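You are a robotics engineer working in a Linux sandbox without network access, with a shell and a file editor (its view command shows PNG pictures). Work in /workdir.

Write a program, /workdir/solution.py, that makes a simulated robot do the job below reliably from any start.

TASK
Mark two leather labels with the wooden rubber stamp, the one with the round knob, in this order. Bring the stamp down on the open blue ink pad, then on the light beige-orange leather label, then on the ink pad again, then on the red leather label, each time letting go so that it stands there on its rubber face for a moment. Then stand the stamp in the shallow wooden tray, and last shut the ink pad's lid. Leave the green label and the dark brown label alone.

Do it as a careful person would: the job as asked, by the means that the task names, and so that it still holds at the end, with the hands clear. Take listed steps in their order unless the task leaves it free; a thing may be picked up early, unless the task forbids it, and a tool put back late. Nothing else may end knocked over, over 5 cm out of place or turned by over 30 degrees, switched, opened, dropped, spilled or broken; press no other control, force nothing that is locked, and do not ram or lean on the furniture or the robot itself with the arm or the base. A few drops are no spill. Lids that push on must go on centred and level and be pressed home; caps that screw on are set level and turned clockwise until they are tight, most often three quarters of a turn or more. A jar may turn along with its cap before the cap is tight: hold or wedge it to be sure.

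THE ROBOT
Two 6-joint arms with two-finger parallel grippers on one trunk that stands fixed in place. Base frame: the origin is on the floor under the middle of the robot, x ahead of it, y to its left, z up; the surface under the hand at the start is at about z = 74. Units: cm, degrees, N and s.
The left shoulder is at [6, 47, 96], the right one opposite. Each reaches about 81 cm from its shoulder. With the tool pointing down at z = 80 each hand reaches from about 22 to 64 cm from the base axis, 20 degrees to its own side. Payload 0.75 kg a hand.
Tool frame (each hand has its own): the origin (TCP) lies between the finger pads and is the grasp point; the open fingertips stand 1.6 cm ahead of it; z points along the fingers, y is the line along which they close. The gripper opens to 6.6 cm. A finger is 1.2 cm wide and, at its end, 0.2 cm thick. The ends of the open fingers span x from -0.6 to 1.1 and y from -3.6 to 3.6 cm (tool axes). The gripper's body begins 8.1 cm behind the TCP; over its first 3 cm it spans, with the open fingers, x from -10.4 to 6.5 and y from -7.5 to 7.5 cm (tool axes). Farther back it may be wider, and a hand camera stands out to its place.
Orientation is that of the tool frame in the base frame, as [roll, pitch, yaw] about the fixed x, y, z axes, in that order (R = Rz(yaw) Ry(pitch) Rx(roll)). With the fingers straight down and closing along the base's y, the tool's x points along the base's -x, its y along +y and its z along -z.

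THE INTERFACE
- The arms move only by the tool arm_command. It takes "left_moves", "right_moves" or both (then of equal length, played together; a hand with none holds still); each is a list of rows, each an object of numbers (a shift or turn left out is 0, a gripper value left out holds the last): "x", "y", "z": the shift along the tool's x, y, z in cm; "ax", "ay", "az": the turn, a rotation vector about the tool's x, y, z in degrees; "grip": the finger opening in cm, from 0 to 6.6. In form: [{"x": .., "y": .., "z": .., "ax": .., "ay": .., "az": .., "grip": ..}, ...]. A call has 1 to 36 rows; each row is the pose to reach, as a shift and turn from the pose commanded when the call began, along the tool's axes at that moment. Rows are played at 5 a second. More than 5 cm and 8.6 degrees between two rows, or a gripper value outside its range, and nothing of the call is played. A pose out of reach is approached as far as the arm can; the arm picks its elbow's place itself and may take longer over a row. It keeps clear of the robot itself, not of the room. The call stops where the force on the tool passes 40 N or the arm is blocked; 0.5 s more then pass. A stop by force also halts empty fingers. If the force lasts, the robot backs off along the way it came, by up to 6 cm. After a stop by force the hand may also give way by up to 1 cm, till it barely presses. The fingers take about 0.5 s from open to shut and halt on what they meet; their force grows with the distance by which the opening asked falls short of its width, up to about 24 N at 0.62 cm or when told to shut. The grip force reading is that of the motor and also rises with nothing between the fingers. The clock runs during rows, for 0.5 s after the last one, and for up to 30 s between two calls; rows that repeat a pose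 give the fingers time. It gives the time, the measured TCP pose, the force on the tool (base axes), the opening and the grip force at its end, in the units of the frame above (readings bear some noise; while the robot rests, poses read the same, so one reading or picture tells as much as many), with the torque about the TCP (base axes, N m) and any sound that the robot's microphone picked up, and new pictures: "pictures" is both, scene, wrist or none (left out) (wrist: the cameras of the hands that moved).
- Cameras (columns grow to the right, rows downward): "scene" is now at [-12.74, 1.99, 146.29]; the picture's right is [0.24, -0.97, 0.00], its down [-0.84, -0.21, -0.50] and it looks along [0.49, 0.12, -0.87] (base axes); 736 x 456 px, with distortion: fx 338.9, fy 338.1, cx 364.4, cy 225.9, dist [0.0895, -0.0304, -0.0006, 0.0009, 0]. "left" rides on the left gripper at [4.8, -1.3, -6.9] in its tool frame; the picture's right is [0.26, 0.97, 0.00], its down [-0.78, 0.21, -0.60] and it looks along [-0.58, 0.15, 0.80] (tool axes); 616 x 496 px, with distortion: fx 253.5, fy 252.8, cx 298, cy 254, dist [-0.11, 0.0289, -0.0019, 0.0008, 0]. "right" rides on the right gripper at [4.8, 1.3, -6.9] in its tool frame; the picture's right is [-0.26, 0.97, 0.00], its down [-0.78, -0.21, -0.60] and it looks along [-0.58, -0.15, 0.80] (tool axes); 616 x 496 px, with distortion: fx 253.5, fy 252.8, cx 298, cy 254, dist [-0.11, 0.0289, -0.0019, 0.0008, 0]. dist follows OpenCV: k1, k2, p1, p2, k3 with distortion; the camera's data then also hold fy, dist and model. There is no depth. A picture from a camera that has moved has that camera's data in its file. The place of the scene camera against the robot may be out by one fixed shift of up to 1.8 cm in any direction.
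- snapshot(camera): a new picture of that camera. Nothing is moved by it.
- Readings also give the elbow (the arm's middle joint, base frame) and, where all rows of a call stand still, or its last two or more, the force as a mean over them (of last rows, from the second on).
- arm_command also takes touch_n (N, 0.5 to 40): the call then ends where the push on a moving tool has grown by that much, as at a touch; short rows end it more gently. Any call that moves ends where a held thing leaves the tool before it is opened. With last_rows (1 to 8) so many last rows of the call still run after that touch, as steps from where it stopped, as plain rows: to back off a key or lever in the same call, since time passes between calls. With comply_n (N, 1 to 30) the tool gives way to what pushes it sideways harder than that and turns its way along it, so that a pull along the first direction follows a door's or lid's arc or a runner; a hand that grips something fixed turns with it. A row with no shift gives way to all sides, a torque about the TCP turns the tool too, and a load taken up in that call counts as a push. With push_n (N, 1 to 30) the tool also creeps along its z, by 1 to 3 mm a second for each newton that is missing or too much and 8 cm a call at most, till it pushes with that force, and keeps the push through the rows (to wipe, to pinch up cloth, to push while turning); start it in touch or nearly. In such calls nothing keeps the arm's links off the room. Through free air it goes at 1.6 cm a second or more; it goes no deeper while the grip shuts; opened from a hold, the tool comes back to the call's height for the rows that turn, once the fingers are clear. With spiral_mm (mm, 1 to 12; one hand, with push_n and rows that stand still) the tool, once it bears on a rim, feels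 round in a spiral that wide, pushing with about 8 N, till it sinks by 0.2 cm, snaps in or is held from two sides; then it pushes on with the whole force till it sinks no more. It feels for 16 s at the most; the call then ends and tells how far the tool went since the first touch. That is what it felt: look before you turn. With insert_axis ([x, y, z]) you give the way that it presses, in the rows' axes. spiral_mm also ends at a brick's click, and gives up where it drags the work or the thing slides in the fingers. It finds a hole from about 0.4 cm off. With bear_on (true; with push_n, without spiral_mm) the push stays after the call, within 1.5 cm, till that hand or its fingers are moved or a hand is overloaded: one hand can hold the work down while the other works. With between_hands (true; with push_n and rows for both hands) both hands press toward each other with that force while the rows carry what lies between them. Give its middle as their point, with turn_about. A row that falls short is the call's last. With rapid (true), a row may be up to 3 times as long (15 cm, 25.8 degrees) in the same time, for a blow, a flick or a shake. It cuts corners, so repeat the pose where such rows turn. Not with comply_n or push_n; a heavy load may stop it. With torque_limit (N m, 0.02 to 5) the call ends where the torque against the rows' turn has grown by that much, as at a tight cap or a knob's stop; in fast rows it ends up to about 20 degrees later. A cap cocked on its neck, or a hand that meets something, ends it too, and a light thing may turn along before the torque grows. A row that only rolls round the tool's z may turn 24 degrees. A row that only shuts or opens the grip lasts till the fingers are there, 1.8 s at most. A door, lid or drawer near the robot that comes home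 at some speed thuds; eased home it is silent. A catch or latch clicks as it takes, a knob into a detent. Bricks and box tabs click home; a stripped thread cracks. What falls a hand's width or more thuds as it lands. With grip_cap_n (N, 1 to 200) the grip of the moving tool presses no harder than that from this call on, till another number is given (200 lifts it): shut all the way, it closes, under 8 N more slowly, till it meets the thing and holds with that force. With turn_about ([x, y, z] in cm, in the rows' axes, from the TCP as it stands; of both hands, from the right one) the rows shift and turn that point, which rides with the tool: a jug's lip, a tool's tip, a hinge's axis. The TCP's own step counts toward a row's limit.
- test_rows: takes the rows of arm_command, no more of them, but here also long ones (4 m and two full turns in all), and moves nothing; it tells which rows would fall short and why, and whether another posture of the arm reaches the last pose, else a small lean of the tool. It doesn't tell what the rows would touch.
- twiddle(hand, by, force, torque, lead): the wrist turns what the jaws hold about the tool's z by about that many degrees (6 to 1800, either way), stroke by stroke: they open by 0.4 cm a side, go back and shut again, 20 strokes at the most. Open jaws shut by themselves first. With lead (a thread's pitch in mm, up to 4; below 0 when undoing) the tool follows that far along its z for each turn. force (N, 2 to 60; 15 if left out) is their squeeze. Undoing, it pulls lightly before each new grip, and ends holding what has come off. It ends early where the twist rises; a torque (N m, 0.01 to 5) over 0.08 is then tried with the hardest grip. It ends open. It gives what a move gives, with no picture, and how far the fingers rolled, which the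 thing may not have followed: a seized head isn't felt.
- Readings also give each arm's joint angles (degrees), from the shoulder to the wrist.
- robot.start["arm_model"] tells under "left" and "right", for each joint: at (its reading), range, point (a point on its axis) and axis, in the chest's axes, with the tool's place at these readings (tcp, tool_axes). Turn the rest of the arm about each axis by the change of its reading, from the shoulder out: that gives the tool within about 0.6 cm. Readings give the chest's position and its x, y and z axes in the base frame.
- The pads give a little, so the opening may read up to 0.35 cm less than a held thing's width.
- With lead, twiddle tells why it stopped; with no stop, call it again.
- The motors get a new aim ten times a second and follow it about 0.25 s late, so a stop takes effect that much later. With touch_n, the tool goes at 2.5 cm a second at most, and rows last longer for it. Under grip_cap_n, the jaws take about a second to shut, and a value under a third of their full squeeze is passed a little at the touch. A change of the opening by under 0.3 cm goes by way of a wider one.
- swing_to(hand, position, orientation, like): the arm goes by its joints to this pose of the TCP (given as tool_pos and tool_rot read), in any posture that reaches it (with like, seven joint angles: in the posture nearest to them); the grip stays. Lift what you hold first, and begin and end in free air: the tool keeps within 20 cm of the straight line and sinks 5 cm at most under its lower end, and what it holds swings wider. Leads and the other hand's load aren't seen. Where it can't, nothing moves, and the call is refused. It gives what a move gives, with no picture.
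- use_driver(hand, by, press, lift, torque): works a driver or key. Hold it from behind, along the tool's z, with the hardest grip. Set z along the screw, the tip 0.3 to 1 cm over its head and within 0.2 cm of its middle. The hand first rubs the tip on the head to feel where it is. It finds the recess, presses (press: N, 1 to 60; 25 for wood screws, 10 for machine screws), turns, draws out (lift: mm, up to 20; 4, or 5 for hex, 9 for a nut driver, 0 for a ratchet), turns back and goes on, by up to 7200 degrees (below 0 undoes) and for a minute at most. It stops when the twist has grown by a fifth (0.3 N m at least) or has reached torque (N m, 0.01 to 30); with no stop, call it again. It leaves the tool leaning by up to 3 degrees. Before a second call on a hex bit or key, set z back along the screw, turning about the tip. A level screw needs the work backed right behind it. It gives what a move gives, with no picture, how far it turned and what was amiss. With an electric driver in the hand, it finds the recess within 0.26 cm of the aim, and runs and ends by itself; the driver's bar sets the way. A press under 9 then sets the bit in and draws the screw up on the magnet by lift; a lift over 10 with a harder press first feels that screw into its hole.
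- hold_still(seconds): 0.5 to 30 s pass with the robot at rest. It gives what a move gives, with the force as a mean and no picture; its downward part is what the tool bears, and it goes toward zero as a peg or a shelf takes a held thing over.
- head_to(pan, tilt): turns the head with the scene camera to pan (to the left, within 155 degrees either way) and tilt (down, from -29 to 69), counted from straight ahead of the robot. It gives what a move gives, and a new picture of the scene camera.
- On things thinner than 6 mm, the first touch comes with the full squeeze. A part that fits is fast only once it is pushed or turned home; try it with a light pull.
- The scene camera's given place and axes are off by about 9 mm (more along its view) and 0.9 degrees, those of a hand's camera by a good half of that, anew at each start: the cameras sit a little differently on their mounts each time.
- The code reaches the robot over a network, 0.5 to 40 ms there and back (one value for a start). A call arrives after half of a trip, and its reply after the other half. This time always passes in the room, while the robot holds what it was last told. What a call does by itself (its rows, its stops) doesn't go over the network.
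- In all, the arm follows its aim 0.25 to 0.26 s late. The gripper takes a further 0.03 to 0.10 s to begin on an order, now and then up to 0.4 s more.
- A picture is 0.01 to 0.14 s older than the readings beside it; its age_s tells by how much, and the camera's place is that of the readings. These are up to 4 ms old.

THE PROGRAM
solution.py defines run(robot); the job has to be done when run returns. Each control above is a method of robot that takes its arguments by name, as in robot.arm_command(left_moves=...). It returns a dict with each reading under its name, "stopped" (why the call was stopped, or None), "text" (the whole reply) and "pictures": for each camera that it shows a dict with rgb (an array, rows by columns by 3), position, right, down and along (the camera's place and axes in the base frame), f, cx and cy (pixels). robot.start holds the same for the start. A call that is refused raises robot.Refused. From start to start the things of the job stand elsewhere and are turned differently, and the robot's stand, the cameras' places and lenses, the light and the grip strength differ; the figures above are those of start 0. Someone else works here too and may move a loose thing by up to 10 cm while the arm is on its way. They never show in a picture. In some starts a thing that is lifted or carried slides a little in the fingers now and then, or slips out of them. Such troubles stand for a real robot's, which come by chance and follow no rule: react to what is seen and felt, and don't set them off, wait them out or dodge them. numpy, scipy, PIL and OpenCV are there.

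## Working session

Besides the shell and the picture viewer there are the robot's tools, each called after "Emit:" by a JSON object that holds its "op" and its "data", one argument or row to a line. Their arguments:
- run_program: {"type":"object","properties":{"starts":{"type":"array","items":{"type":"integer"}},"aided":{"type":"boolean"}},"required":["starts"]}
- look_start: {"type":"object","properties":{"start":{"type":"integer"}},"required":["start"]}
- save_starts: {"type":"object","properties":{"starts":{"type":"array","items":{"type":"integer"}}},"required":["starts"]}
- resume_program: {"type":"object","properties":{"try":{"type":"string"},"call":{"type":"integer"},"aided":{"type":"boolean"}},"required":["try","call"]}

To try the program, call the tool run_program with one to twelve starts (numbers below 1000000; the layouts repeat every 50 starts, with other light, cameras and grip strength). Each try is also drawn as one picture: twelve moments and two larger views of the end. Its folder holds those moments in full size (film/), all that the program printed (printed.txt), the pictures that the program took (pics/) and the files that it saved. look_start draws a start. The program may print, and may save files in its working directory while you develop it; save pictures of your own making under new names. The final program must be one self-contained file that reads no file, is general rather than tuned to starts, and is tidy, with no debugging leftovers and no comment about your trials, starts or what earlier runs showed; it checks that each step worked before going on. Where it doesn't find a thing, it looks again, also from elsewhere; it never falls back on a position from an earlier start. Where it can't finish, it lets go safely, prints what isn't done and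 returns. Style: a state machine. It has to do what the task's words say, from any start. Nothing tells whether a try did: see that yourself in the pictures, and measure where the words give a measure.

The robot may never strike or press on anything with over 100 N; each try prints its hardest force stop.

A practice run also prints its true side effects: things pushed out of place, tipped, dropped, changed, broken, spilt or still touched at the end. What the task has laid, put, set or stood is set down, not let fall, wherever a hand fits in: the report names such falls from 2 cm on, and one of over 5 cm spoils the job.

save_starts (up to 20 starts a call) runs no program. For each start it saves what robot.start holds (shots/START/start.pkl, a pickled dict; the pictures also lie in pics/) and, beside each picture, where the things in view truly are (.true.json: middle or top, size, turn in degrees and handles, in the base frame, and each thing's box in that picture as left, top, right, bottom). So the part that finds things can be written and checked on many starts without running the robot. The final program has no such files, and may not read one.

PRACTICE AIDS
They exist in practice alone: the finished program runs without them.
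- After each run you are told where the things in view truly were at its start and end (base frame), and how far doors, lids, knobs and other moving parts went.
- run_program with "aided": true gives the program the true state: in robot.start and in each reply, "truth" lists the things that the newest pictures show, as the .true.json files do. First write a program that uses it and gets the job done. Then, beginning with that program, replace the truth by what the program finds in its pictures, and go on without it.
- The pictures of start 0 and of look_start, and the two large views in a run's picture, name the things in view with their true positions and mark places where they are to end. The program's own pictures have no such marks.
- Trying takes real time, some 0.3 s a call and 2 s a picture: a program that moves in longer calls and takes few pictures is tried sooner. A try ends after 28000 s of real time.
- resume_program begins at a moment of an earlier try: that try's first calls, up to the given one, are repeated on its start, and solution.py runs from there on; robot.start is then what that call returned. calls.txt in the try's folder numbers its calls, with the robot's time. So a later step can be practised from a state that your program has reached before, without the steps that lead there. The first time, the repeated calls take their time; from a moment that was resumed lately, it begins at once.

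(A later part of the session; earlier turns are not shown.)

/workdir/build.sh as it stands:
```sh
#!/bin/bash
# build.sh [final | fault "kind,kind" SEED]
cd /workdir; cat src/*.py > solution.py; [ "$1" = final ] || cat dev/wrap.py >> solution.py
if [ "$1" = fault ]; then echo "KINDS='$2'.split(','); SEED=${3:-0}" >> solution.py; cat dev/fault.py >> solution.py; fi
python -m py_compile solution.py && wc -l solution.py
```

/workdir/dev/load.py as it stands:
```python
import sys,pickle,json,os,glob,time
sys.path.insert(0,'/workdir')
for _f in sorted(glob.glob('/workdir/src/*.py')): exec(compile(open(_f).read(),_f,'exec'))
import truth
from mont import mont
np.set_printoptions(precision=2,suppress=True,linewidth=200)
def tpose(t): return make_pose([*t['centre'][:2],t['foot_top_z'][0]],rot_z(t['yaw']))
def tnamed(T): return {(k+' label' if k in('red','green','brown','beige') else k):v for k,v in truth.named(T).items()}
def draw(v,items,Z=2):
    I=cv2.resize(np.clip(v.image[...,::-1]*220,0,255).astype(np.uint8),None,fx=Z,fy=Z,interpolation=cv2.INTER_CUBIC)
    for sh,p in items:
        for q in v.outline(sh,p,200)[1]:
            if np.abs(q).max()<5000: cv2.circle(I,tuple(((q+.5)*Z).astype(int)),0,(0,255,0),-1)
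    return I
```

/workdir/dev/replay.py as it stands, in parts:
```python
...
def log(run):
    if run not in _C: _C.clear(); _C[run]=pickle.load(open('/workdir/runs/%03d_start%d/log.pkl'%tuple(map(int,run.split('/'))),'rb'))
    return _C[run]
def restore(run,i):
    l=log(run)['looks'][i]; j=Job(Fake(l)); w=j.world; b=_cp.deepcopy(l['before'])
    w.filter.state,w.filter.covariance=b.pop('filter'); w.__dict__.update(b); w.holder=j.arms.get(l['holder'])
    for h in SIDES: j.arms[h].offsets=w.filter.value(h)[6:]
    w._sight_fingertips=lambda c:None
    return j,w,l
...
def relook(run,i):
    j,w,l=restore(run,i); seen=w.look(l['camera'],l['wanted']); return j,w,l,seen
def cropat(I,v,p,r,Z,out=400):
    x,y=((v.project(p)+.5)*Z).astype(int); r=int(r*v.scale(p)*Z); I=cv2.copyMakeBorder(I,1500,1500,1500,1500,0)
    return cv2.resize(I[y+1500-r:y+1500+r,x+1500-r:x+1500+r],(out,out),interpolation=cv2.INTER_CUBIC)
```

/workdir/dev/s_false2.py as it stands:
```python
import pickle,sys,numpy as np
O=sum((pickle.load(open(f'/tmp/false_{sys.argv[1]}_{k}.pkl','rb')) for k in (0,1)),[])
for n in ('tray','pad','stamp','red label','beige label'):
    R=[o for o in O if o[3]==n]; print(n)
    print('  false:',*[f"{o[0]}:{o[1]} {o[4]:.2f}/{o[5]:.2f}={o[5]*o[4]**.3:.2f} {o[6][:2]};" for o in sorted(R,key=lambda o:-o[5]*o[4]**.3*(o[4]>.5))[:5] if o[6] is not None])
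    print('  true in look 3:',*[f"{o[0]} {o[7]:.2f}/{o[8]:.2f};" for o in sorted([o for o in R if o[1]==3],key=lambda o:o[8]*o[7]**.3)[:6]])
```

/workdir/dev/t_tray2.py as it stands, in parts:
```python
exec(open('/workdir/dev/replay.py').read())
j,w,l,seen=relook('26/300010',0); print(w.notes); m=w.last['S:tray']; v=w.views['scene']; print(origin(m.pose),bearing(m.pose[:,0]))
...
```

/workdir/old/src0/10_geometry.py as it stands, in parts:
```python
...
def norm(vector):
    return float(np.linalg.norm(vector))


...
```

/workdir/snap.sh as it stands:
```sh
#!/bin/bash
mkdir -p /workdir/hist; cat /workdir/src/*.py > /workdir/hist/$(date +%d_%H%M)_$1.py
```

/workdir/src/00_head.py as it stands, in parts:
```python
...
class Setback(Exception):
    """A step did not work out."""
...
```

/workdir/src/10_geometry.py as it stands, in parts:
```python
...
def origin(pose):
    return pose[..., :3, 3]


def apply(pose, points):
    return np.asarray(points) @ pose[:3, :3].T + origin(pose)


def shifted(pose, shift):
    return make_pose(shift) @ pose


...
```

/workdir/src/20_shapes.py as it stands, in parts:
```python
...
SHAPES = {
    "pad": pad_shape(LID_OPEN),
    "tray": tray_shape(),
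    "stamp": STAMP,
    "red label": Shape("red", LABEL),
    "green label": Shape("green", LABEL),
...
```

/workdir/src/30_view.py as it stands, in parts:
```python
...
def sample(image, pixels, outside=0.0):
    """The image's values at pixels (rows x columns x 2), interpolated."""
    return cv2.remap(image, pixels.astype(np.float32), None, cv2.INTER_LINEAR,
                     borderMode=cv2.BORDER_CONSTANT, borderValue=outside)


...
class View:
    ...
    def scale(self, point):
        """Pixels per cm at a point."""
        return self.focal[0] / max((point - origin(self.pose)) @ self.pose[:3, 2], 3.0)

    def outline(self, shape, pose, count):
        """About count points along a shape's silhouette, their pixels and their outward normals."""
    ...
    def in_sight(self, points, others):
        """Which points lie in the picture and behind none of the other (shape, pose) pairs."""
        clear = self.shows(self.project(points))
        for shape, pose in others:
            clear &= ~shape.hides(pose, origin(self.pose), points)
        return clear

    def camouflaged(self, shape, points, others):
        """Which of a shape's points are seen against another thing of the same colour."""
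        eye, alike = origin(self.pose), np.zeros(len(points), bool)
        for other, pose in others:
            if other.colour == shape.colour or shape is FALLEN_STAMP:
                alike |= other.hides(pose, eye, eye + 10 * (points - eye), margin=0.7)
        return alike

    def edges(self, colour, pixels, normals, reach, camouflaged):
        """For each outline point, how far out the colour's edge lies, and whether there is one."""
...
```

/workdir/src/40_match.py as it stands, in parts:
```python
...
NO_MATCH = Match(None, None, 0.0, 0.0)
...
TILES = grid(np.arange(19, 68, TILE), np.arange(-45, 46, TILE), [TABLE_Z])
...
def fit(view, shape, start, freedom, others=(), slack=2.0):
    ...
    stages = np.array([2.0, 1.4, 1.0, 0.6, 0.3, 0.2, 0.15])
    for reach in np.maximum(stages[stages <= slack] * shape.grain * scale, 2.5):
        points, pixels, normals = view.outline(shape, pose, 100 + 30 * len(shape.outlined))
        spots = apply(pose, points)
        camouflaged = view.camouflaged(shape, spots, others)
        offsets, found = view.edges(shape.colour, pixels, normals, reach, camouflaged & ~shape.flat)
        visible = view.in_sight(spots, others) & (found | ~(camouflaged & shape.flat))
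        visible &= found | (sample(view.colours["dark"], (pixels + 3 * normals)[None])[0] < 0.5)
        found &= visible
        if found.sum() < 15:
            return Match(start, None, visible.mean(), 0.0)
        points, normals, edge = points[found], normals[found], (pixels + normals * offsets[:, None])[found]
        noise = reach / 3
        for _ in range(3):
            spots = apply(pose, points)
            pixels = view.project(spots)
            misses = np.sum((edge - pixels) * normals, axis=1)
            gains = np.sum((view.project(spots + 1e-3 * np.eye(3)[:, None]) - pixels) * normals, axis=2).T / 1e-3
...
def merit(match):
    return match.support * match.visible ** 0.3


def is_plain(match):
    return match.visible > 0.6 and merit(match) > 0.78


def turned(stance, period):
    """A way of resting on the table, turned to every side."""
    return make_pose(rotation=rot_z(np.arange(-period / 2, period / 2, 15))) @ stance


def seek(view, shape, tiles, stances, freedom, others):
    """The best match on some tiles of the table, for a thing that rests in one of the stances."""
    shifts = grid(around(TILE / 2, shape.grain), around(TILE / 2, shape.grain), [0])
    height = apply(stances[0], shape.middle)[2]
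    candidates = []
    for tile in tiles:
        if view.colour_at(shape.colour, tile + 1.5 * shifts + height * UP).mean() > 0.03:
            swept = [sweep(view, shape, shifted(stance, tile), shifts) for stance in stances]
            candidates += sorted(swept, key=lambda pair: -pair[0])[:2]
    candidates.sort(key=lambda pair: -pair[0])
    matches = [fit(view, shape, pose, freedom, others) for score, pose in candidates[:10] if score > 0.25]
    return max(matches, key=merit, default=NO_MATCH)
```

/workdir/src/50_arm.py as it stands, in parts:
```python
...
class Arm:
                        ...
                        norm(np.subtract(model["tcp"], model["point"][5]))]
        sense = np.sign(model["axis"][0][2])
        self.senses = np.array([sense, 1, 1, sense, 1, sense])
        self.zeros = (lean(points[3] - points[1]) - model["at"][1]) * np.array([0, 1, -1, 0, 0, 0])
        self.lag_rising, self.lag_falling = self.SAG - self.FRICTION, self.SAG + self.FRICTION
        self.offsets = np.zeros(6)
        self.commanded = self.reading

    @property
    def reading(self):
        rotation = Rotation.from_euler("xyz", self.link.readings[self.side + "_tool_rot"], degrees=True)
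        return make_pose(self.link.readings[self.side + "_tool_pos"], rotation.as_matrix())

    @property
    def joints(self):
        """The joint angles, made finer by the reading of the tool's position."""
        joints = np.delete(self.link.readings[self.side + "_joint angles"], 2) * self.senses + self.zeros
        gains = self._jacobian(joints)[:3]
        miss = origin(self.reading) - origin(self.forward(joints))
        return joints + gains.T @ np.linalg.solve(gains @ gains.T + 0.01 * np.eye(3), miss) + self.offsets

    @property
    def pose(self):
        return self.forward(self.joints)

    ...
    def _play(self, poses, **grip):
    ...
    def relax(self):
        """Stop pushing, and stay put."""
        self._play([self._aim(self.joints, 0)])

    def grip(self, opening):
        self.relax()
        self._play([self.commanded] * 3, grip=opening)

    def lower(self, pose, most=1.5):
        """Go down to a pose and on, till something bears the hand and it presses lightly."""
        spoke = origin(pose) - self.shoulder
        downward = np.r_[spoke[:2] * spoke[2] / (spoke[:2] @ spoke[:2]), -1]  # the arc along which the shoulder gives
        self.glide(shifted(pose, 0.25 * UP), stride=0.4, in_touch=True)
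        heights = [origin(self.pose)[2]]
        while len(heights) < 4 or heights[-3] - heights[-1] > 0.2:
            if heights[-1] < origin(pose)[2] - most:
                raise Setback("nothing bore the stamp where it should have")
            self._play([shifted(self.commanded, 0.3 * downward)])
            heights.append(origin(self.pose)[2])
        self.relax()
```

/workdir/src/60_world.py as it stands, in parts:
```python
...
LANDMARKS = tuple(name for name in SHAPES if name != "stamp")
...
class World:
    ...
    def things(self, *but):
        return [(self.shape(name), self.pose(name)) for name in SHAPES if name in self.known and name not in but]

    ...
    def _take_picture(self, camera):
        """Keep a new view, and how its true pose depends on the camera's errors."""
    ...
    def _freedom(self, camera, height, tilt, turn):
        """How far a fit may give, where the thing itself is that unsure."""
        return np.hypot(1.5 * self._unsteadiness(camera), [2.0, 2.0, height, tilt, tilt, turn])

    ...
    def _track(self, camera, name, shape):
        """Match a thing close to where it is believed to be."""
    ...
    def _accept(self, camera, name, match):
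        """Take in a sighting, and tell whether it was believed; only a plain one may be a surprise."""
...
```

View /workdir/view/a.png

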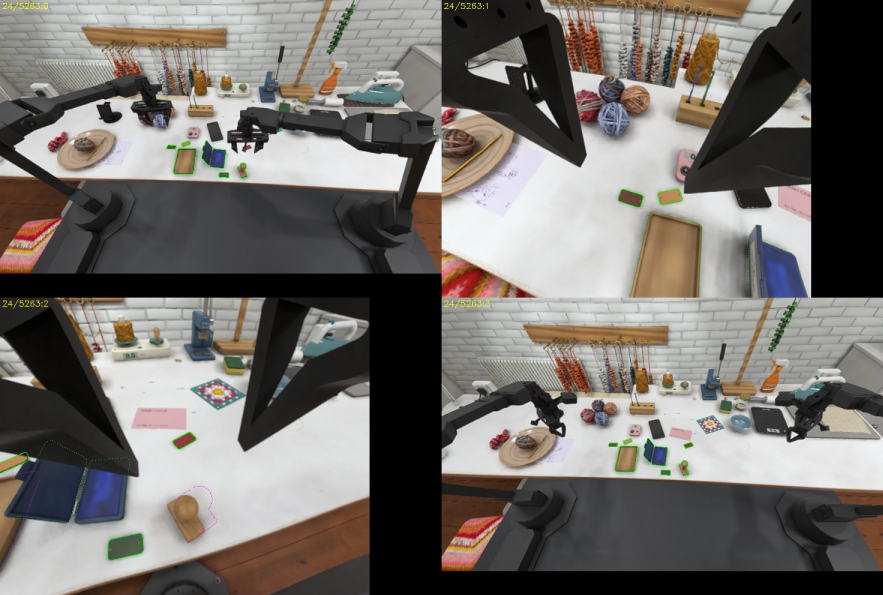

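```bash
cd /workdir && ./snap.sh prelookalike >/dev/null; cat > /tmp/e1.py <<'E'
from dev.ed import *
sub('50','''    @property
    def shape(self):
        return hand_shape''','''    @property
    def push(self):
        """The upward force on the hand, with the joints' friction in it."""
        return self.link.readings[self.side + "_force"][2]

    @property
    def shape(self):
        return hand_shape''')
sub('50','while len(heights) < 4 or heights[-3] - heights[-1] > 0.2:','while self.push < 12 and (len(heights) < 4 or heights[-3] - heights[-1] > 0.2):')
sub('40','''        found &= visible
''','''        visible &= sample(view.colours["black"], (pixels + 3.5 * normals)[None])[0] < 0.5
        found &= visible
''')
E
cp /tmp/e1.py e1.py && python e1.py && rm e1.py && ./build.sh && export OMP_NUM_THREADS=1 OPENBLAS_NUM_THREADS=1 && (python dev/t_false2.py 0 b & python dev/t_false2.py 1 b; wait); python dev/s_false2.py a; python dev/s_false2.py b
```

```text
1699 solution.py
tray
  false: 24/5263:0 1.00/0.85=0.85 [69. 16.]; 26/300010:1 0.65/0.90=0.79 [65. 24.]; 22/202:0 0.94/0.79=0.77 [66. 16.]; 24/5271:0 1.00/0.76=0.76 [68. 22.]; 22/236:1 0.99/0.74=0.73 [68. 24.];
  true in look 3: 22/202 1.00/0.72; 22/210 1.00/0.74; 26/300002 0.97/0.79; 22/205 0.87/0.82; 26/300010 0.85/0.85; 25/71023 0.86/0.87;
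pad
  false: 25/71026:0 0.52/0.65=0.54 [ 63. -43.]; 22/204:0 0.51/0.64=0.52 [ 63. -41.]; 24/5261:3 0.73/0.52=0.47 [ 58. -37.]; 25/71031:0 0.68/0.52=0.46 [ 65. -44.]; 25/71023:0 0.54/0.55=0.46 [ 66. -49.];
  true in look 3: 25/71027 1.00/0.67; 26/71027 1.00/0.69; 25/71026 1.00/0.84; 26/300035 1.00/0.87; 25/71033 1.00/0.88; 25/71028 1.00/0.88;
stamp
  false: 25/71028:3 0.77/0.70=0.65 [31. 26.]; 25/71027:3 0.79/0.68=0.64 [38. 20.]; 25/71025:3 0.80/0.68=0.64 [38. 24.]; 25/71028:1 0.96/0.64=0.63 [36. 17.]; 26/71027:3 0.79/0.67=0.63 [38. 20.];
  true in look 3: 22/205 1.00/0.79; 25/71026 1.00/0.93; 24/5266 1.00/0.96; 24/5264 1.00/0.97; 22/201 1.00/0.98; 26/300037 1.00/0.99;
red label
  false: 22/201:3 0.84/0.77=0.73 [63. 48.]; 25/71023:0 0.98/0.70=0.70 [62. 49.]; 22/209:3 0.86/0.71=0.68 [66. 48.]; 25/71023:3 0.95/0.69=0.68 [60. 49.]; 25/71024:0 0.98/0.68=0.68 [66. 46.];
  true in look 3: 22/202 1.00/0.98; 24/5263 1.00/0.99; 22/200 1.00/1.00; 22/204 1.00/1.00; 22/206 1.00/1.00; 22/209 1.00/1.00;
beige label
  false: 22/205:4 1.00/0.85=0.85 [58.  8.]; 26/300002:4 0.89/0.84=0.81 [59. 12.]; 26/5267:4 0.51/0.98=0.80 [ 33. -24.]; 25/71034:3 0.55/0.96=0.80 [35. -6.]; 22/204:3 0.52/0.97=0.80 [ 30. -18.];
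  true in look 3: 25/71034 0.39/0.82; 24/5272 0.78/0.98; 24/5257 0.76/1.00; 26/5257 0.76/1.00; 22/204 0.82/1.00; 25/71029 1.00/0.97;
tray
  false: 24/5263:0 1.00/0.85=0.85 [69. 16.]; 26/300010:1 0.64/0.90=0.79 [65. 24.]; 22/202:0 0.94/0.79=0.77 [66. 16.]; 24/5271:0 1.00/0.76=0.76 [68. 22.]; 22/236:1 0.99/0.74=0.73 [68. 24.];
  true in look 3: 22/205 0.85/0.84; 25/71023 0.85/0.87; 26/71023 0.85/0.89; 22/210 0.70/0.95; 22/236 0.66/0.97; 24/5266 0.94/0.88;
pad
  false: 25/71031:0 0.66/0.58=0.51 [ 65. -44.]; 25/71023:0 0.53/0.59=0.49 [ 66. -49.]; 25/71026:3 0.69/0.51=0.46 [ 62. -42.]; 24/5261:3 0.72/0.50=0.45 [ 58. -37.]; 25/71024:3 0.66/0.50=0.44 [ 64. -47.];
  true in look 3: 25/71027 1.00/0.67; 26/71027 1.00/0.69; 25/71026 1.00/0.85; 26/300035 1.00/0.87; 25/71033 1.00/0.88; 25/71028 1.00/0.88;
stamp
  false: 25/71028:3 0.77/0.70=0.65 [31. 26.]; 25/71027:3 0.79/0.68=0.64 [38. 20.]; 25/71025:3 0.80/0.68=0.64 [38. 24.]; 25/71029:1 0.92/0.65=0.63 [38.  9.]; 25/71028:1 0.96/0.64=0.63 [36. 17.];
  true in look 3: 22/205 1.00/0.79; 25/71026 1.00/0.93; 24/5266 1.00/0.94; 24/5264 1.00/0.97; 22/201 1.00/0.98; 26/300002 0.95/1.00;
red label
  false: 22/201:3 0.81/0.83=0.78 [63. 48.]; 25/71023:0 0.95/0.73=0.72 [62. 49.]; 25/71024:0 0.92/0.71=0.69 [66. 46.]; 22/209:3 0.85/0.72=0.69 [66. 48.]; 22/201:0 0.95/0.69=0.68 [64. 48.];
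  true in look 3: 22/202 1.00/0.98; 26/300010 0.96/1.00; 24/5263 1.00/0.99; 22/200 1.00/1.00; 22/204 1.00/1.00; 22/206 1.00/1.00;
beige label
  false: 22/205:4 1.00/0.85=0.85 [58.  8.]; 26/5267:4 0.51/0.98=0.80 [ 33. -24.]; 25/71034:3 0.55/0.96=0.80 [35. -6.]; 22/204:3 0.52/0.97=0.80 [ 30. -18.]; 25/71025:2 0.52/0.97=0.80 [35. -8.];
  true in look 3: 25/71034 0.39/0.82; 24/5272 0.78/0.98; 24/5257 0.76/1.00; 26/5257 0.76/1.00; 22/204 0.82/1.00; 25/71029 1.00/0.97;
```

```bash
cd /workdir && grep -h "lower" runs/026*/trace.txt | cut -c1-170 | head -60; cat dev/wrap.py
```

```text
    lower dz [ 0.   -0.36 -0.44 -0.44 -0.42] Fz [4.0, 2.3, 7.6, 10.5, -4.1] end [-0.11 -0.06 -0.09]
    lower dz [ 0.   -0.3  -0.38 -0.44 -0.43] Fz [5.3, 5.2, 11.4, 15.0, -4.0] end [-0.12 -0.08 -0.15]
    lower dz [ 0.   -0.18 -0.21 -0.22 -0.2 ] Fz [4.6, 7.1, 11.3, 14.8, -1.9] end [-0.1  -0.08 -0.03]
    lower dz [ 0.   -0.26 -0.28 -0.3  -0.28] Fz [5.9, 5.6, 10.5, 14.0, -2.0] end [ 0.12  0.13 -0.03]
    lower dz [ 0.   -0.23 -0.26 -0.28 -0.25] Fz [9.1, 11.2, 17.7, 25.8, -3.9] end [0.16 0.02 0.01]
    lower dz [ 0.   -0.23 -0.4  -0.4  -0.37] Fz [4.7, 5.8, 8.4, 10.5, 0.0] end [ 0.09  0.16 -0.05]
    lower dz [ 0.   -0.36 -0.51 -0.55 -0.48] Fz [5.6, 6.4, 12.2, 21.5, -5.3] end [-0.01  0.1  -0.08]
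    lower dz [ 0.   -0.4  -0.44 -0.44 -0.39] Fz [5.7, 7.4, 12.5, 16.4, -0.9] end [ 0.04 -0.05 -0.05]
    lower dz [ 0.   -0.14 -0.31 -0.34 -0.34 -0.33] Fz [4.4, 5.2, 10.8, 13.4, 14.7, -1.1] end [ 0.14 -0.17 -0.12]
    lower dz [ 0.   -0.17 -0.21 -0.25 -0.17] Fz [6.1, 11.3, 19.7, 31.6, 3.4] end [ 0.24 -0.06  0.06]
    lower dz [ 0.   -0.16 -0.2  -0.23 -0.21] Fz [5.6, 5.1, 13.4, 14.6, -0.5] end [ 0.13 -0.05 -0.12]
    lower dz [ 0.   -0.23 -0.28 -0.29 -0.28] Fz [3.5, 5.1, 6.5, 9.1, -1.7] end [ 0.3  -0.12 -0.14]
    lower dz [ 0.   -0.26 -0.27 -0.3  -0.27] Fz [5.4, 7.4, 8.0, 14.2, -1.6] end [ 0.14 -0.09 -0.01]
    lower dz [ 0.   -0.13 -0.15 -0.16 -0.15] Fz [4.7, 6.2, 7.4, 13.0, -1.4] end [0.07 0.01 0.02]
    lower dz [ 0.   -0.2  -0.21 -0.23 -0.17] Fz [7.2, 8.4, 13.5, 17.9, -7.6] end [ 0.27 -0.09  0.07]
    lower dz [ 0.   -0.24 -0.28 -0.3  -0.2 ] Fz [2.9, 5.1, 12.1, 14.1, -4.2] end [-0.04 -0.    0.1 ]
    lower dz [ 0.   -0.31 -0.34 -0.34 -0.34] Fz [6.0, 5.2, 14.2, 17.4, -3.6] end [ 0.03  0.   -0.11]
    lower dz [ 0.   -0.3  -0.43 -0.48 -0.46] Fz [5.6, 5.3, 7.2, 12.5, -2.7] end [ 0.12 -0.16 -0.09]
    lower dz [ 0.   -0.15 -0.24 -0.31 -0.23] Fz [3.5, 3.3, 4.9, 11.5, -1.6] end [0.11 0.31 0.01]
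    lower dz [ 0.   -0.18 -0.2  -0.24 -0.23] Fz [6.6, 11.0, 14.2, 20.4, -9.6] end [ 0.15 -0.16  0.02]
    lower dz [ 0.   -0.01 -0.03 -0.05 -0.04] Fz [3.3, 6.1, 7.5, 7.7, -2.1] end [0.1  0.15 0.02]
    lower dz [ 0.   -0.28 -0.29 -0.3  -0.26] Fz [6.7, 9.1, 14.5, 18.6, -2.5] end [-0.02 -0.08 -0.09]
    lower dz [ 0.   -0.32 -0.39 -0.41 -0.36] Fz [5.7, 5.9, 9.9, 15.4, -3.1] end [ 0.05 -0.15 -0.08]
    lower dz [ 0.   -0.14 -0.24 -0.39 -0.44 -0.46 -0.27] Fz [2.9, 3.9, 5.0, 8.7, 11.0, 12.5, 0.1] end [ 0.25 -0.29 -0.01]
    lower dz [ 0.   -0.22 -0.26 -0.28 -0.23] Fz [6.1, 8.9, 17.1, 22.6, -5.8] end [-0.    0.04 -0.07]
    lower dz [ 0.   -0.03 -0.1  -0.13  0.07] Fz [1.9, 4.4, 8.0, 11.1, -0.2] end [0.32 0.28 0.22]
    lower dz [ 0.   -0.25 -0.33 -0.33 -0.33] Fz [5.3, 4.8, 10.9, 13.0, -1.3] end [ 0.03  0.03 -0.03]
    lower dz [ 0.   -0.22 -0.37 -0.38 -0.36] Fz [4.3, 4.4, 10.2, 11.7, -1.2] end [ 0.08 -0.07 -0.11]
    lower dz [ 0.   -0.16 -0.27 -0.29 -0.27] Fz [3.8, 5.6, 8.5, 13.1, -1.0] end [ 0.17  0.03 -0.03]
    lower dz [ 0.   -0.26 -0.26 -0.25 -0.22] Fz [5.2, 5.8, 7.5, 6.9, -0.4] end [0.2  0.12 0.17]
    lower dz [ 0.   -0.03 -0.04 -0.07  0.32] Fz [3.1, 4.6, 8.1, 13.1, 0.0] end [0.14 0.26 0.19]
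    lower dz [ 0.   -0.14 -0.15 -0.16 -0.03] Fz [4.5, 6.8, 11.0, 14.5, -1.9] end [ 0.39 -0.27  0.13]
    lower dz [ 0.   -0.32 -0.35 -0.35 -0.32] Fz [5.0, 4.5, 12.3, 10.5, -3.4] end [ 0.1  -0.03 -0.05]
    lower dz [ 0.   -0.32 -0.34 -0.36 -0.32] Fz [5.5, 6.1, 12.9, 14.3, -2.8] end [-0.22 -0.01 -0.07]
    lower dz [ 0.   -0.15 -0.17 -0.18 -0.16] Fz [5.1, 7.6, 9.6, 9.7, 0.5] end [ 0.08  0.03 -0.01]
    lower dz [ 0.   -0.01 -0.26 -0.45 -0.54 -0.54 -0.52] Fz [2.3, 3.8, 3.9, 3.9, 7.0, 8.8, -1.5] end [ 0.13  0.19 -0.1 ]
    lower dz [ 0.   -0.24 -0.26 -0.26 -0.26] Fz [5.7, 7.5, 13.7, 14.8, -1.8] end [-0.02 -0.03 -0.03]
    lower dz [ 0.   -0.32 -0.58 -0.6  -0.59 -0.15] Fz [5.2, 5.0, 4.8, 9.4, 12.4, -1.7] end [ 0.36 -0.28  0.27]
    lower dz [ 0.   -0.18 -0.21 -0.2   0.16] Fz [4.2, 5.4, 7.3, 9.7, 0.0] end [0.17 0.1  0.36]
    lower dz [ 0.   -0.04 -0.03 -0.04 -0.03] Fz [11.0, 14.7, 19.3, 22.5, -0.8] end [ 0.09 -0.21 -0.04]


# ---- development logging (not part of the final program) ----
import pickle, traceback, copy as _cp, time as _time
np.set_printoptions(precision=2, suppress=True, linewidth=220)
_LOG = []; _LOOKS = []; _T = open('trace.txt', 'w')
def _p(*a): print(*a, file=_T, flush=True)
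_call = Link.call
def _call2(self, control, **kw):
    r = _call(self, control, **kw); _LOG.append((control, kw, r))
    for l in r['text'].split('\n'):
        if 'heard' in l or 'reach' in l: _p('     !!', len(_LOG), l[:300])
    if r.get('stopped'): _p('     !! stopped', len(_LOG), r['stopped'])
    return r
Link.call = _call2
_look = World.look
def _look2(self, camera, wanted=()):
    before = _cp.deepcopy(dict(filter=(self.filter.state, self.filter.covariance), known=self.known, lid_angle=self.lid_angle, stamp=self.stamp))
    self._notes = []
    seen = _look(self, camera, wanted); r = _LOG[-1][2]; v = self.views[camera]
    rd = {k: x for k, x in self.link.readings.items() if k not in ('pictures', 'truth')}
    _LOOKS.append(dict(call=len(_LOG), camera=camera, wanted=set(wanted), before=before, holder=self.holder and self.holder.side, picture=r['pictures'][camera], readings=rd, truth=r.get('truth'), seen=seen, pose=v.pose, error=self.filter.value(camera), poses={n: self.pose(n) for n in self.known}))
    line = f"  look {len(_LOOKS)-1} c{len(_LOG)} {camera} {' '.join(self._notes)} err {self.filter.value(camera)[-6:].round(1)}"
    if 'stamp' in seen and camera != 'scene':
        h = inv(self.arms[camera].pose) @ self.pose('stamp'); line += f" knob {apply(h, KNOB)} lean {lean(self.pose('stamp')[:3,2]):.1f} z {self.pose('stamp')[2,3]:.2f}"
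    st = [t for t in r.get('truth') or [] if t['name'] == 'rubber stamp']
    if st and 'stamp' in self.known: line += f" | true {st[0]['centre']} tilt {st[0]['tilt']} d {apply(self.pose('stamp'), KNOB) - st[0]['handles'][0]}"
    _p(line)
    I = np.clip(v.image[..., ::-1] * 220, 0, 255).astype(np.uint8).copy()
    for n in self.known:
        for q in v.outline(self.shape(n), self.pose(n), 200)[1]:
            if np.abs(q).max() < 5000: cv2.circle(I, tuple(np.round(q).astype(int)), 0, (0, 255, 0) if n in seen else (255, 0, 255), -1)
    cv2.imwrite(f'look{len(_LOOKS)-1:02d}.jpg', I if camera == 'scene' else I[::-1, ::-1])
    return seen
World.look = _look2
def _note(fn, tag):
    def g(self, camera, name, *a, **k):
        m = fn(self, camera, name, *a, **k)
        if m.visible > .25 or tag: self._notes.append(f"{tag}{name[:2]}{m.visible*9.9:.0f}/{m.support*100:.0f}")
        return m
    return g
World._track = _note(World._track, ''); World._seek = _note(World._seek, 'S:')
def _state(name):
    fn = getattr(Job, name)
    def g(self):
        _p(f"{name.upper()} step {self.step} c{len(_LOG)} t{self.link.readings['time_s']} {self.arm.side} q {self.arm.joints.round(0)} w {self.arm.opening}")
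        try: return fn(self)
        except Setback as e: _p('  SETBACK', e); raise
    setattr(Job, name, g)
for _s in State:
    if _s is not State.DONE: _state(_s.name.lower())
_follow = Arm.follow
def _follow2(self, path, in_touch=False):
    _follow(self, path, in_touch); d = difference(self.pose, self.forward(path[-1]))
    _p(f"    move c{len(_LOG)} {self.side} n{len(path)} to {origin(self.pose).round(1)} miss {d[:3]} {norm(d[3:]):.1f} dq {(self.joints - path[-1]).round(1)} F {self.link.readings[self.side + '_force']}")
Arm.follow = _follow2
_on = Job._stamp_on
def _on2(self, name, **a):
    r = _on(self, name, **a)
    if 'stamp' in self.world.known:
        s = inv(self.world.pose(name)) @ self.world.pose('stamp'); line = f"  on {name} {r} {origin(s)} yaw {wrap(bearing(s[:,0]),180):.0f} lean {lean(s[:3,2]):.1f}"
        st = [t for t in _LOOKS[-1]['truth'] or [] if t['name'] == 'rubber stamp']
        if st:
            c = [t for l in _LOOKS[::-1] for t in l['truth'] if t['name'] in ('leather label', 'ink pad', 'label tray') and 'centre' in t and norm(np.subtract(t['centre'], st[0]['centre'])[:2]) < 4.5]
            if c: line += f" | TRUE {np.subtract(st[0]['centre'], c[0]['centre'])[:2]} foot {st[0]['foot_top_z'][0]} yaw {wrap(st[0]['yaw'] - c[0]['yaw'], 180)} tilt {st[0]['tilt']}"
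        _p(line)
    return r
Job._stamp_on = _on2
def run(robot):
    t0 = _time.time()
    try: Job(robot).run()
    except Exception: traceback.print_exc(); _p(traceback.format_exc())
    finally:
        print('looks', len(_LOOKS), 'calls', len(_LOG), 'real', round(_time.time() - t0))
        for l in _LOOKS: l['picture'] = dict(l['picture'], rgb=cv2.imencode('.png', l['picture']['rgb'])[1])
        pickle.dump(dict(looks=_LOOKS, calls=[(c, k, {a: b for a, b in r.items() if a != 'pictures'}) for c, k, r in _LOG]), open('log.pkl', 'wb'))
_lower = Arm.lower
def _lower2(self, pose, **k):
    n = len(_LOG); _lower(self, pose, **k); P = np.array([r[self.side + '_tool_pos'] for _, _, r in _LOG[n:]])
    _p(f"    lower dz {(P[:,2]-P[0,2]).round(2)} Fz {[r[self.side + '_force'][2] for _, _, r in _LOG[n:]]} end {difference(self.pose, pose)[:3]}")
Arm.lower = _lower2
```

```bash
cd /workdir && cat dev/t_tray2.py; cat > dev/t_tray3.py <<'E'
exec(open('/workdir/dev/replay.py').read())
ims=[]
for a in sys.argv[2:]:
    run,i=a.split(':'); i=int(i); n=sys.argv[1]
    L=log(run)['looks']; p=L[-1 if n not in('pad','stamp') else 8 if n=='pad' else 4]['poses'][n]
    j,w,l=restore(run,i); cam=l['camera']
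    if run=='26/300010': w.known.discard('tray')
    w._take_picture(cam)
    for name in LANDMARKS:
        if name in w.known and is_plain(m:=w._track(cam,name,w.shape(name))): w._accept(cam,name,m)
    v=w.views[cam]; firm=w._freedom(cam,.3,.7,15); far=norm((TILES-origin(p))[:,:2],axis=1)
    sh=SHAPES[n]; oth=w.things(n)
    t=seek(v,sh,TILES[far<8],turned(np.eye(4),360 if n=='pad' else 180),firm,oth)
    Z=8; I=cv2.resize(np.clip(v.image[...,::-1]*220,0,255).astype(np.uint8),None,fx=Z,fy=Z,interpolation=cv2.INTER_CUBIC)
    pts,pix,nor=v.outline(sh,t.pose,130); sp=apply(t.pose,pts); off,found=v.edges(sh.colour,pix,nor,2.5,v.camouflaged(sh,sp,oth)&~sh.flat); vis=v.in_sight(sp,oth); sc=v.scale(origin(t.pose))
    for q,o,f,s,nn in zip(pix,off,found,vis,nor):
        c=(128,128,128) if not s else (0,0,255) if not f else (0,255,0) if abs(o)<.6+.06*sc else (0,255,255)
        cv2.circle(I,tuple(((q+.5)*Z).astype(int)),2,c,-1)
        if f and s: cv2.line(I,tuple(((q+.5)*Z).astype(int)),tuple(((q+o*nn+.5)*Z).astype(int)),c,1)
    C=cropat(I,v,apply(t.pose,sh.middle),11,Z,400); cv2.putText(C,f'{a} {t.visible:.2f}/{t.support:.2f}',(3,14),0,.5,(0,0,255),1); ims.append(C)
while len(ims)%3: ims.append(ims[-1]*0)
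cv2.imwrite('/workdir/view/a.png',np.vstack([np.hstack(ims[k:k+3]) for k in range(0,len(ims),3)]))
E
python dev/t_tray3.py tray 22/205:3 25/71023:3 22/210:3 22/236:3 24/5266:3 22/202:3
```

```text
exec(open('/workdir/dev/replay.py').read())
j,w,l,seen=relook('26/300010',0); print(w.notes); m=w.last['S:tray']; v=w.views['scene']; print(origin(m.pose),bearing(m.pose[:,0]))
Z=8; I=cv2.resize(np.clip(v.image[...,::-1]*220,0,255).astype(np.uint8),None,fx=Z,fy=Z,interpolation=cv2.INTER_CUBIC)
pts,px,nr=v.outline(SHAPES['tray'],m.pose,130); off,fd=v.edges('wood',px,nr,2.5,np.zeros(len(px),bool))
for p,n,o,f in zip(px,nr,off,fd):
    cv2.circle(I,tuple(((p+.5)*Z).astype(int)),2,(0,255,0) if f else (255,0,255),-1)
    if f: cv2.circle(I,tuple(((p+n*o+.5)*Z).astype(int)),2,(255,0,0),-1)
W=cv2.resize((np.dstack([v.colours['wood'],v.colours['black'],v.colours['dark']])*255).astype(np.uint8),None,fx=Z,fy=Z,interpolation=cv2.INTER_NEAREST)
cv2.imwrite('view/a.png',np.hstack([cropat(X,v,origin(m.pose),11,Z,640) for X in (I,W)]))
```

View /workdir/view/a.png

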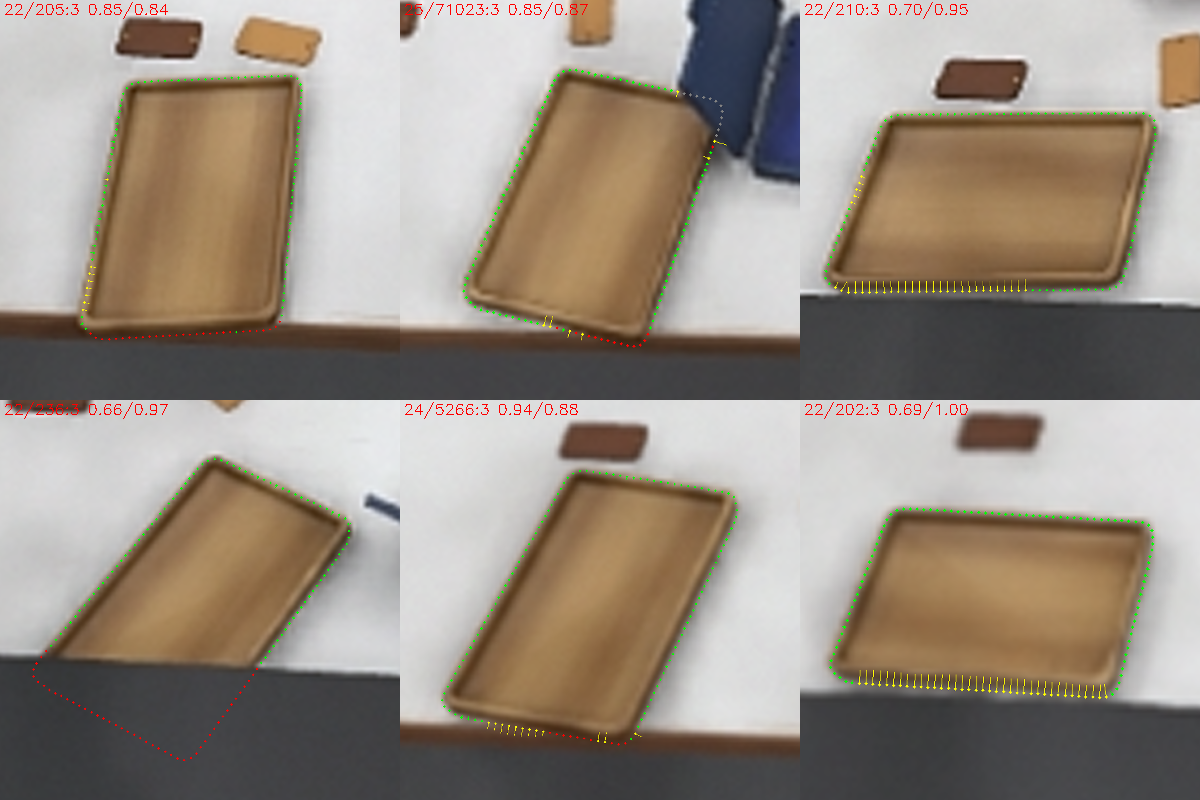

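```bash
cd /workdir && sed -e 's/TILES\[far<8\]/TILES[far>(16 if n=="tray" else 8)]/' -e "s/run,i=a.split(':'); i=int(i); n=sys.argv\[1\]/run,i,n=a.split(':'); i=int(i); n=n+' label'*(n in('red','beige'))/" -e 's/sys.argv\[2:\]/sys.argv[1:]/' dev/t_tray3.py > dev/t_tray4.py && python dev/t_tray4.py 24/5263:0:tray 26/300010:1:tray 22/236:1:tray 22/205:4:beige 26/300002:4:beige 22/201:3:red
```

```text
(no output)
```

View /workdir/view/a.png

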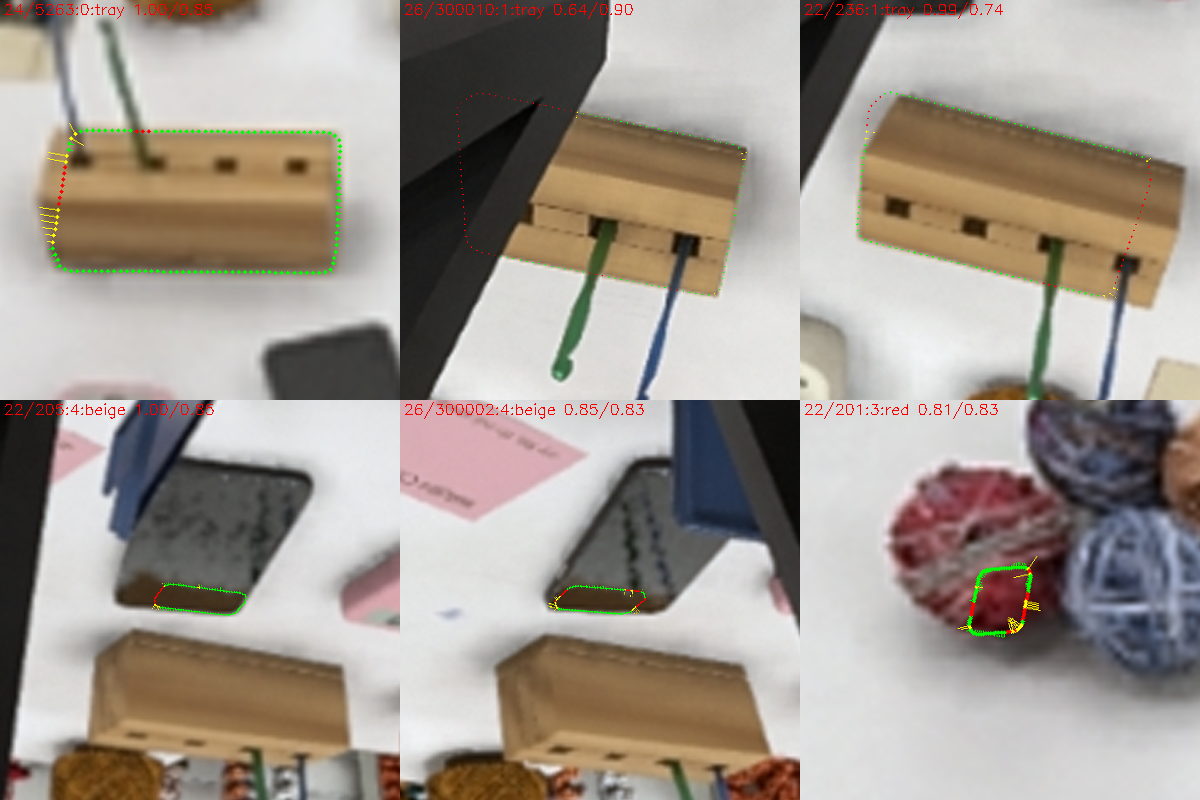

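```bash
cd /workdir && cat > e1.py <<'E'
from dev.ed import *
sub('40','''def turned(stance, period):''','''def may_be_look_alike(shape, match):
    """The clutter at the back of the table mimics the simple outline of a flat thing, but never flawlessly."""
    return shape.flat and origin(match.pose)[0] > 50 and merit(match) < 0.92


def turned(stance, period):''')
sub('40','''    return max(matches, key=merit, default=NO_MATCH)
''','''    return max((match for match in matches if not may_be_look_alike(shape, match)), key=merit, default=NO_MATCH)
''')
cut('50','''        heights = [origin(self.pose)[2]]''','''        self.relax()
''','''        heights = [np.inf, np.inf, origin(self.pose)[2]]
        while heights[-1] > origin(pose)[2] - most:
            self._play([shifted(self.commanded, 0.3 * downward)])
            heights.append(origin(self.pose)[2])
            pressing = self.push > 12 and heights[-2] - heights[-1] < 0.2
            if pressing or (len(heights) > 5 and heights[-3] - heights[-1] < 0.2):
                self.relax()
                return
        raise Setback("nothing bore the stamp where it should have")
@@''')
sub('50','@@        self.relax()\n','')
sub('50','heights = [np.inf, np.inf, origin(self.pose)[2]]','heights = [origin(self.pose)[2]]')
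sub('50','len(heights) > 5','len(heights) > 3')
E
python e1.py && rm e1.py && ./build.sh && tail -22 src/50* && cat > dev/t_same.py <<'E'
# replay every look and compare what is seen with the log
exec(open('/workdir/dev/replay.py').read())
for run in sys.argv[1:]:
    L=log(run)['looks']; d=[]
    for i,l in enumerate(L):
        j,w,l,seen=relook(run,i)
        if seen!=l['seen']: print(run,i,l['camera'],'lost',l['seen']-seen,'gained',seen-l['seen'],'wanted',len(l['wanted']),w.notes)
        if 'stamp' in seen&l['seen'] and l['camera']!='scene': d.append(norm(origin(w.pose('stamp'))-origin(l['poses']['stamp'])))
    print(run,len(L),'stamp diff',np.percentile(d,[50,90,100]).round(2),flush=True)
E
export OMP_NUM_THREADS=1 OPENBLAS_NUM_THREADS=1; (python dev/t_same.py 26/300002 22/236 25/71034 > /tmp/o1 & python dev/t_same.py 26/71027 22/206 22/205 > /tmp/o2; wait); cat /tmp/o1 /tmp/o2 | cut -c1-210
```

```text
1706 solution.py
        self._play([self._aim(self.joints, 0)])

    def grip(self, opening):
        self.relax()
        self._play([self.commanded] * 3, grip=opening)

    def lower(self, pose, most=1.5):
        """Go down to a pose and on, till something bears the hand and it presses lightly."""
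        spoke = origin(pose) - self.shoulder
        downward = np.r_[spoke[:2] * spoke[2] / (spoke[:2] @ spoke[:2]), -1]  # the arc along which the shoulder gives
        self.glide(shifted(pose, 0.25 * UP), stride=0.4, in_touch=True)
        heights = [origin(self.pose)[2]]
        while heights[-1] > origin(pose)[2] - most:
            self._play([shifted(self.commanded, 0.3 * downward)])
            heights.append(origin(self.pose)[2])
            pressing = self.push > 12 and heights[-2] - heights[-1] < 0.2
            if pressing or (len(heights) > 3 and heights[-3] - heights[-1] < 0.2):
                self.relax()
                return
        raise Setback("nothing bore the stamp where it should have")


26/300002 15 left lost {'row counter'} gained set() wanted 2  pa5/91 br4/100 ro3/67 pa5/91 st5/100 br4/100 S:be0/0 ro3/64
26/300002 37 right lost {'brown label'} gained set() wanted 1  pa4/94 tr10/100 re10/100 br7/67 be3/84 pa5/94 st8/78 br7/64 be4/81
26/300002 50 stamp diff [0.01 0.04 0.16]
22/236 46 stamp diff [0.01 0.12 0.19]
25/71034 43 left lost {'tray'} gained set() wanted 1  tr4/63 be7/89 tr4/61 st8/95
25/71034 50 stamp diff [0.01 0.04 0.07]
26/71027 1 left lost {'row counter'} gained set() wanted 3  tr10/99 gr10/100 be10/100 S:pa8/100 S:re7/56 S:ro0/0
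26/71027 24 left lost {'red label'} gained set() wanted 1  re3/93 st7/90 re3/92
26/71027 41 left lost {'red label'} gained set() wanted 1  pa6/86 re6/68 pa6/86 st7/97 re7/59 S:re0/0
26/71027 51 stamp diff [0.01 0.06 0.14]
22/206 51 stamp diff [0.01 0.05 0.1 ]
22/205 0 scene lost set() gained {'tray'} wanted 8  S:pa10/100 S:tr9/81 S:st10/79 S:re10/100 S:gr10/87 S:br10/100 S:be10/100 S:ro10/73
22/205 1 left lost {'row counter'} gained set() wanted 2  br10/98 be10/100 S:tr6/100 S:ro5/74
22/205 50 scene lost set() gained {'row counter'} wanted 1  pa10/100 tr8/89 re10/100 gr10/85 br10/100 be10/100 ro9/66 st10/76 S:st10/68 ro9/66
22/205 52 stamp diff [0.02 0.1  0.33]
```

```bash
cd /workdir && cat > e1.py <<'E'
from dev.ed import *
sub('40','''    """The clutter at the back of the table mimics the simple outline of a flat thing, but never flawlessly."""
    return shape.flat and origin(match.pose)[0] > 50 and merit(match) < 0.92
''','''    """Wooden and red clutter at the back of the table can mimic a flat thing's outline, though not flawlessly."""
    return shape.flat and shape.colour in ("wood", "red") and origin(match.pose)[0] > 50 and merit(match) < 0.92
''')
E
python e1.py && rm e1.py && ./build.sh && ./snap.sh lookalike; awk 'length>120' src/*.py; cat sm.py
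```

```text
1706 solution.py
# sm.py RUN : one compact summary per try of a run (aided or not)
import sys,glob,re,pickle,numpy as np
for d in sorted(glob.glob('/workdir/runs/%03d_start*'%int(sys.argv[1])),key=lambda d:int(d.split('start')[1])):
    T=open(d+'/trace.txt').read().split('\n'); out=[]
    for a,b in zip(T,T[1:]):
        if a.startswith('  on ') and (b.startswith('SURVEY') or 'SETBACK' in b):
            m=re.match(r'  on (\w+).*?(True|False) \[(.*?)\] yaw (\S+)',a); e=np.hypot(*list(map(float,m[3].split()))[:2]); t=re.search(r'TRUE \[(.*?)\] foot (\S+) yaw (\S+) tilt (\S+)',a)
            out.append(f"{m[1][:1]}{'' if m[2]=='True' else '!'} {e:.1f}"+(f"/{np.hypot(*map(float,t[1].split())):.1f}" if t else '')+f" y{float(m[4]):.0f}"+(f' t{t[4]}' if t and t[4]!='0' else ''))
    ev=[]; G=pickle.load(open(d+'/log.pkl','rb')); last={}; hold=None
    for i,l in enumerate(G['looks']):
        for n,p in l['poses'].items():
            if n!='stamp' and n in last and i>4 and np.linalg.norm(p[:2,3]-last[n][:2,3])>1.5: ev.append(f'{i}:{n[:3]} jump {np.linalg.norm(p[:2,3]-last[n][:2,3]):.1f}')
            last[n]=p
        if l['holder']==l['camera'] and 'stamp' in l['wanted']:
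            if 'stamp' not in l['seen']: ev.append(f'{i}:held unseen')
            h=np.linalg.inv(l['pose'])@l['poses']['stamp']
            if hold is not None and np.linalg.norm(h[:3,3]-hold[:3,3])>.5 and not T[[k for k,x in enumerate(T) if x.startswith(f'  look {i} ')][0]+1].startswith('  on'): ev.append(f'{i}:slide {np.linalg.norm(h[:3,3]-hold[:3,3]):.1f}')
            hold=h
        else: hold=None
    ev+=[re.sub(r'\s+',' ',x)[3:70] for x in T if '!!' in x and 'thud' not in x]; th=sum('thud' in x for x in T)
    print(d.split('start')[1],'|',', '.join(out),'| HO' *('HAND_OVER' in ''.join(T)),f'thuds {th}' if th!=1 else '',*ev)
```

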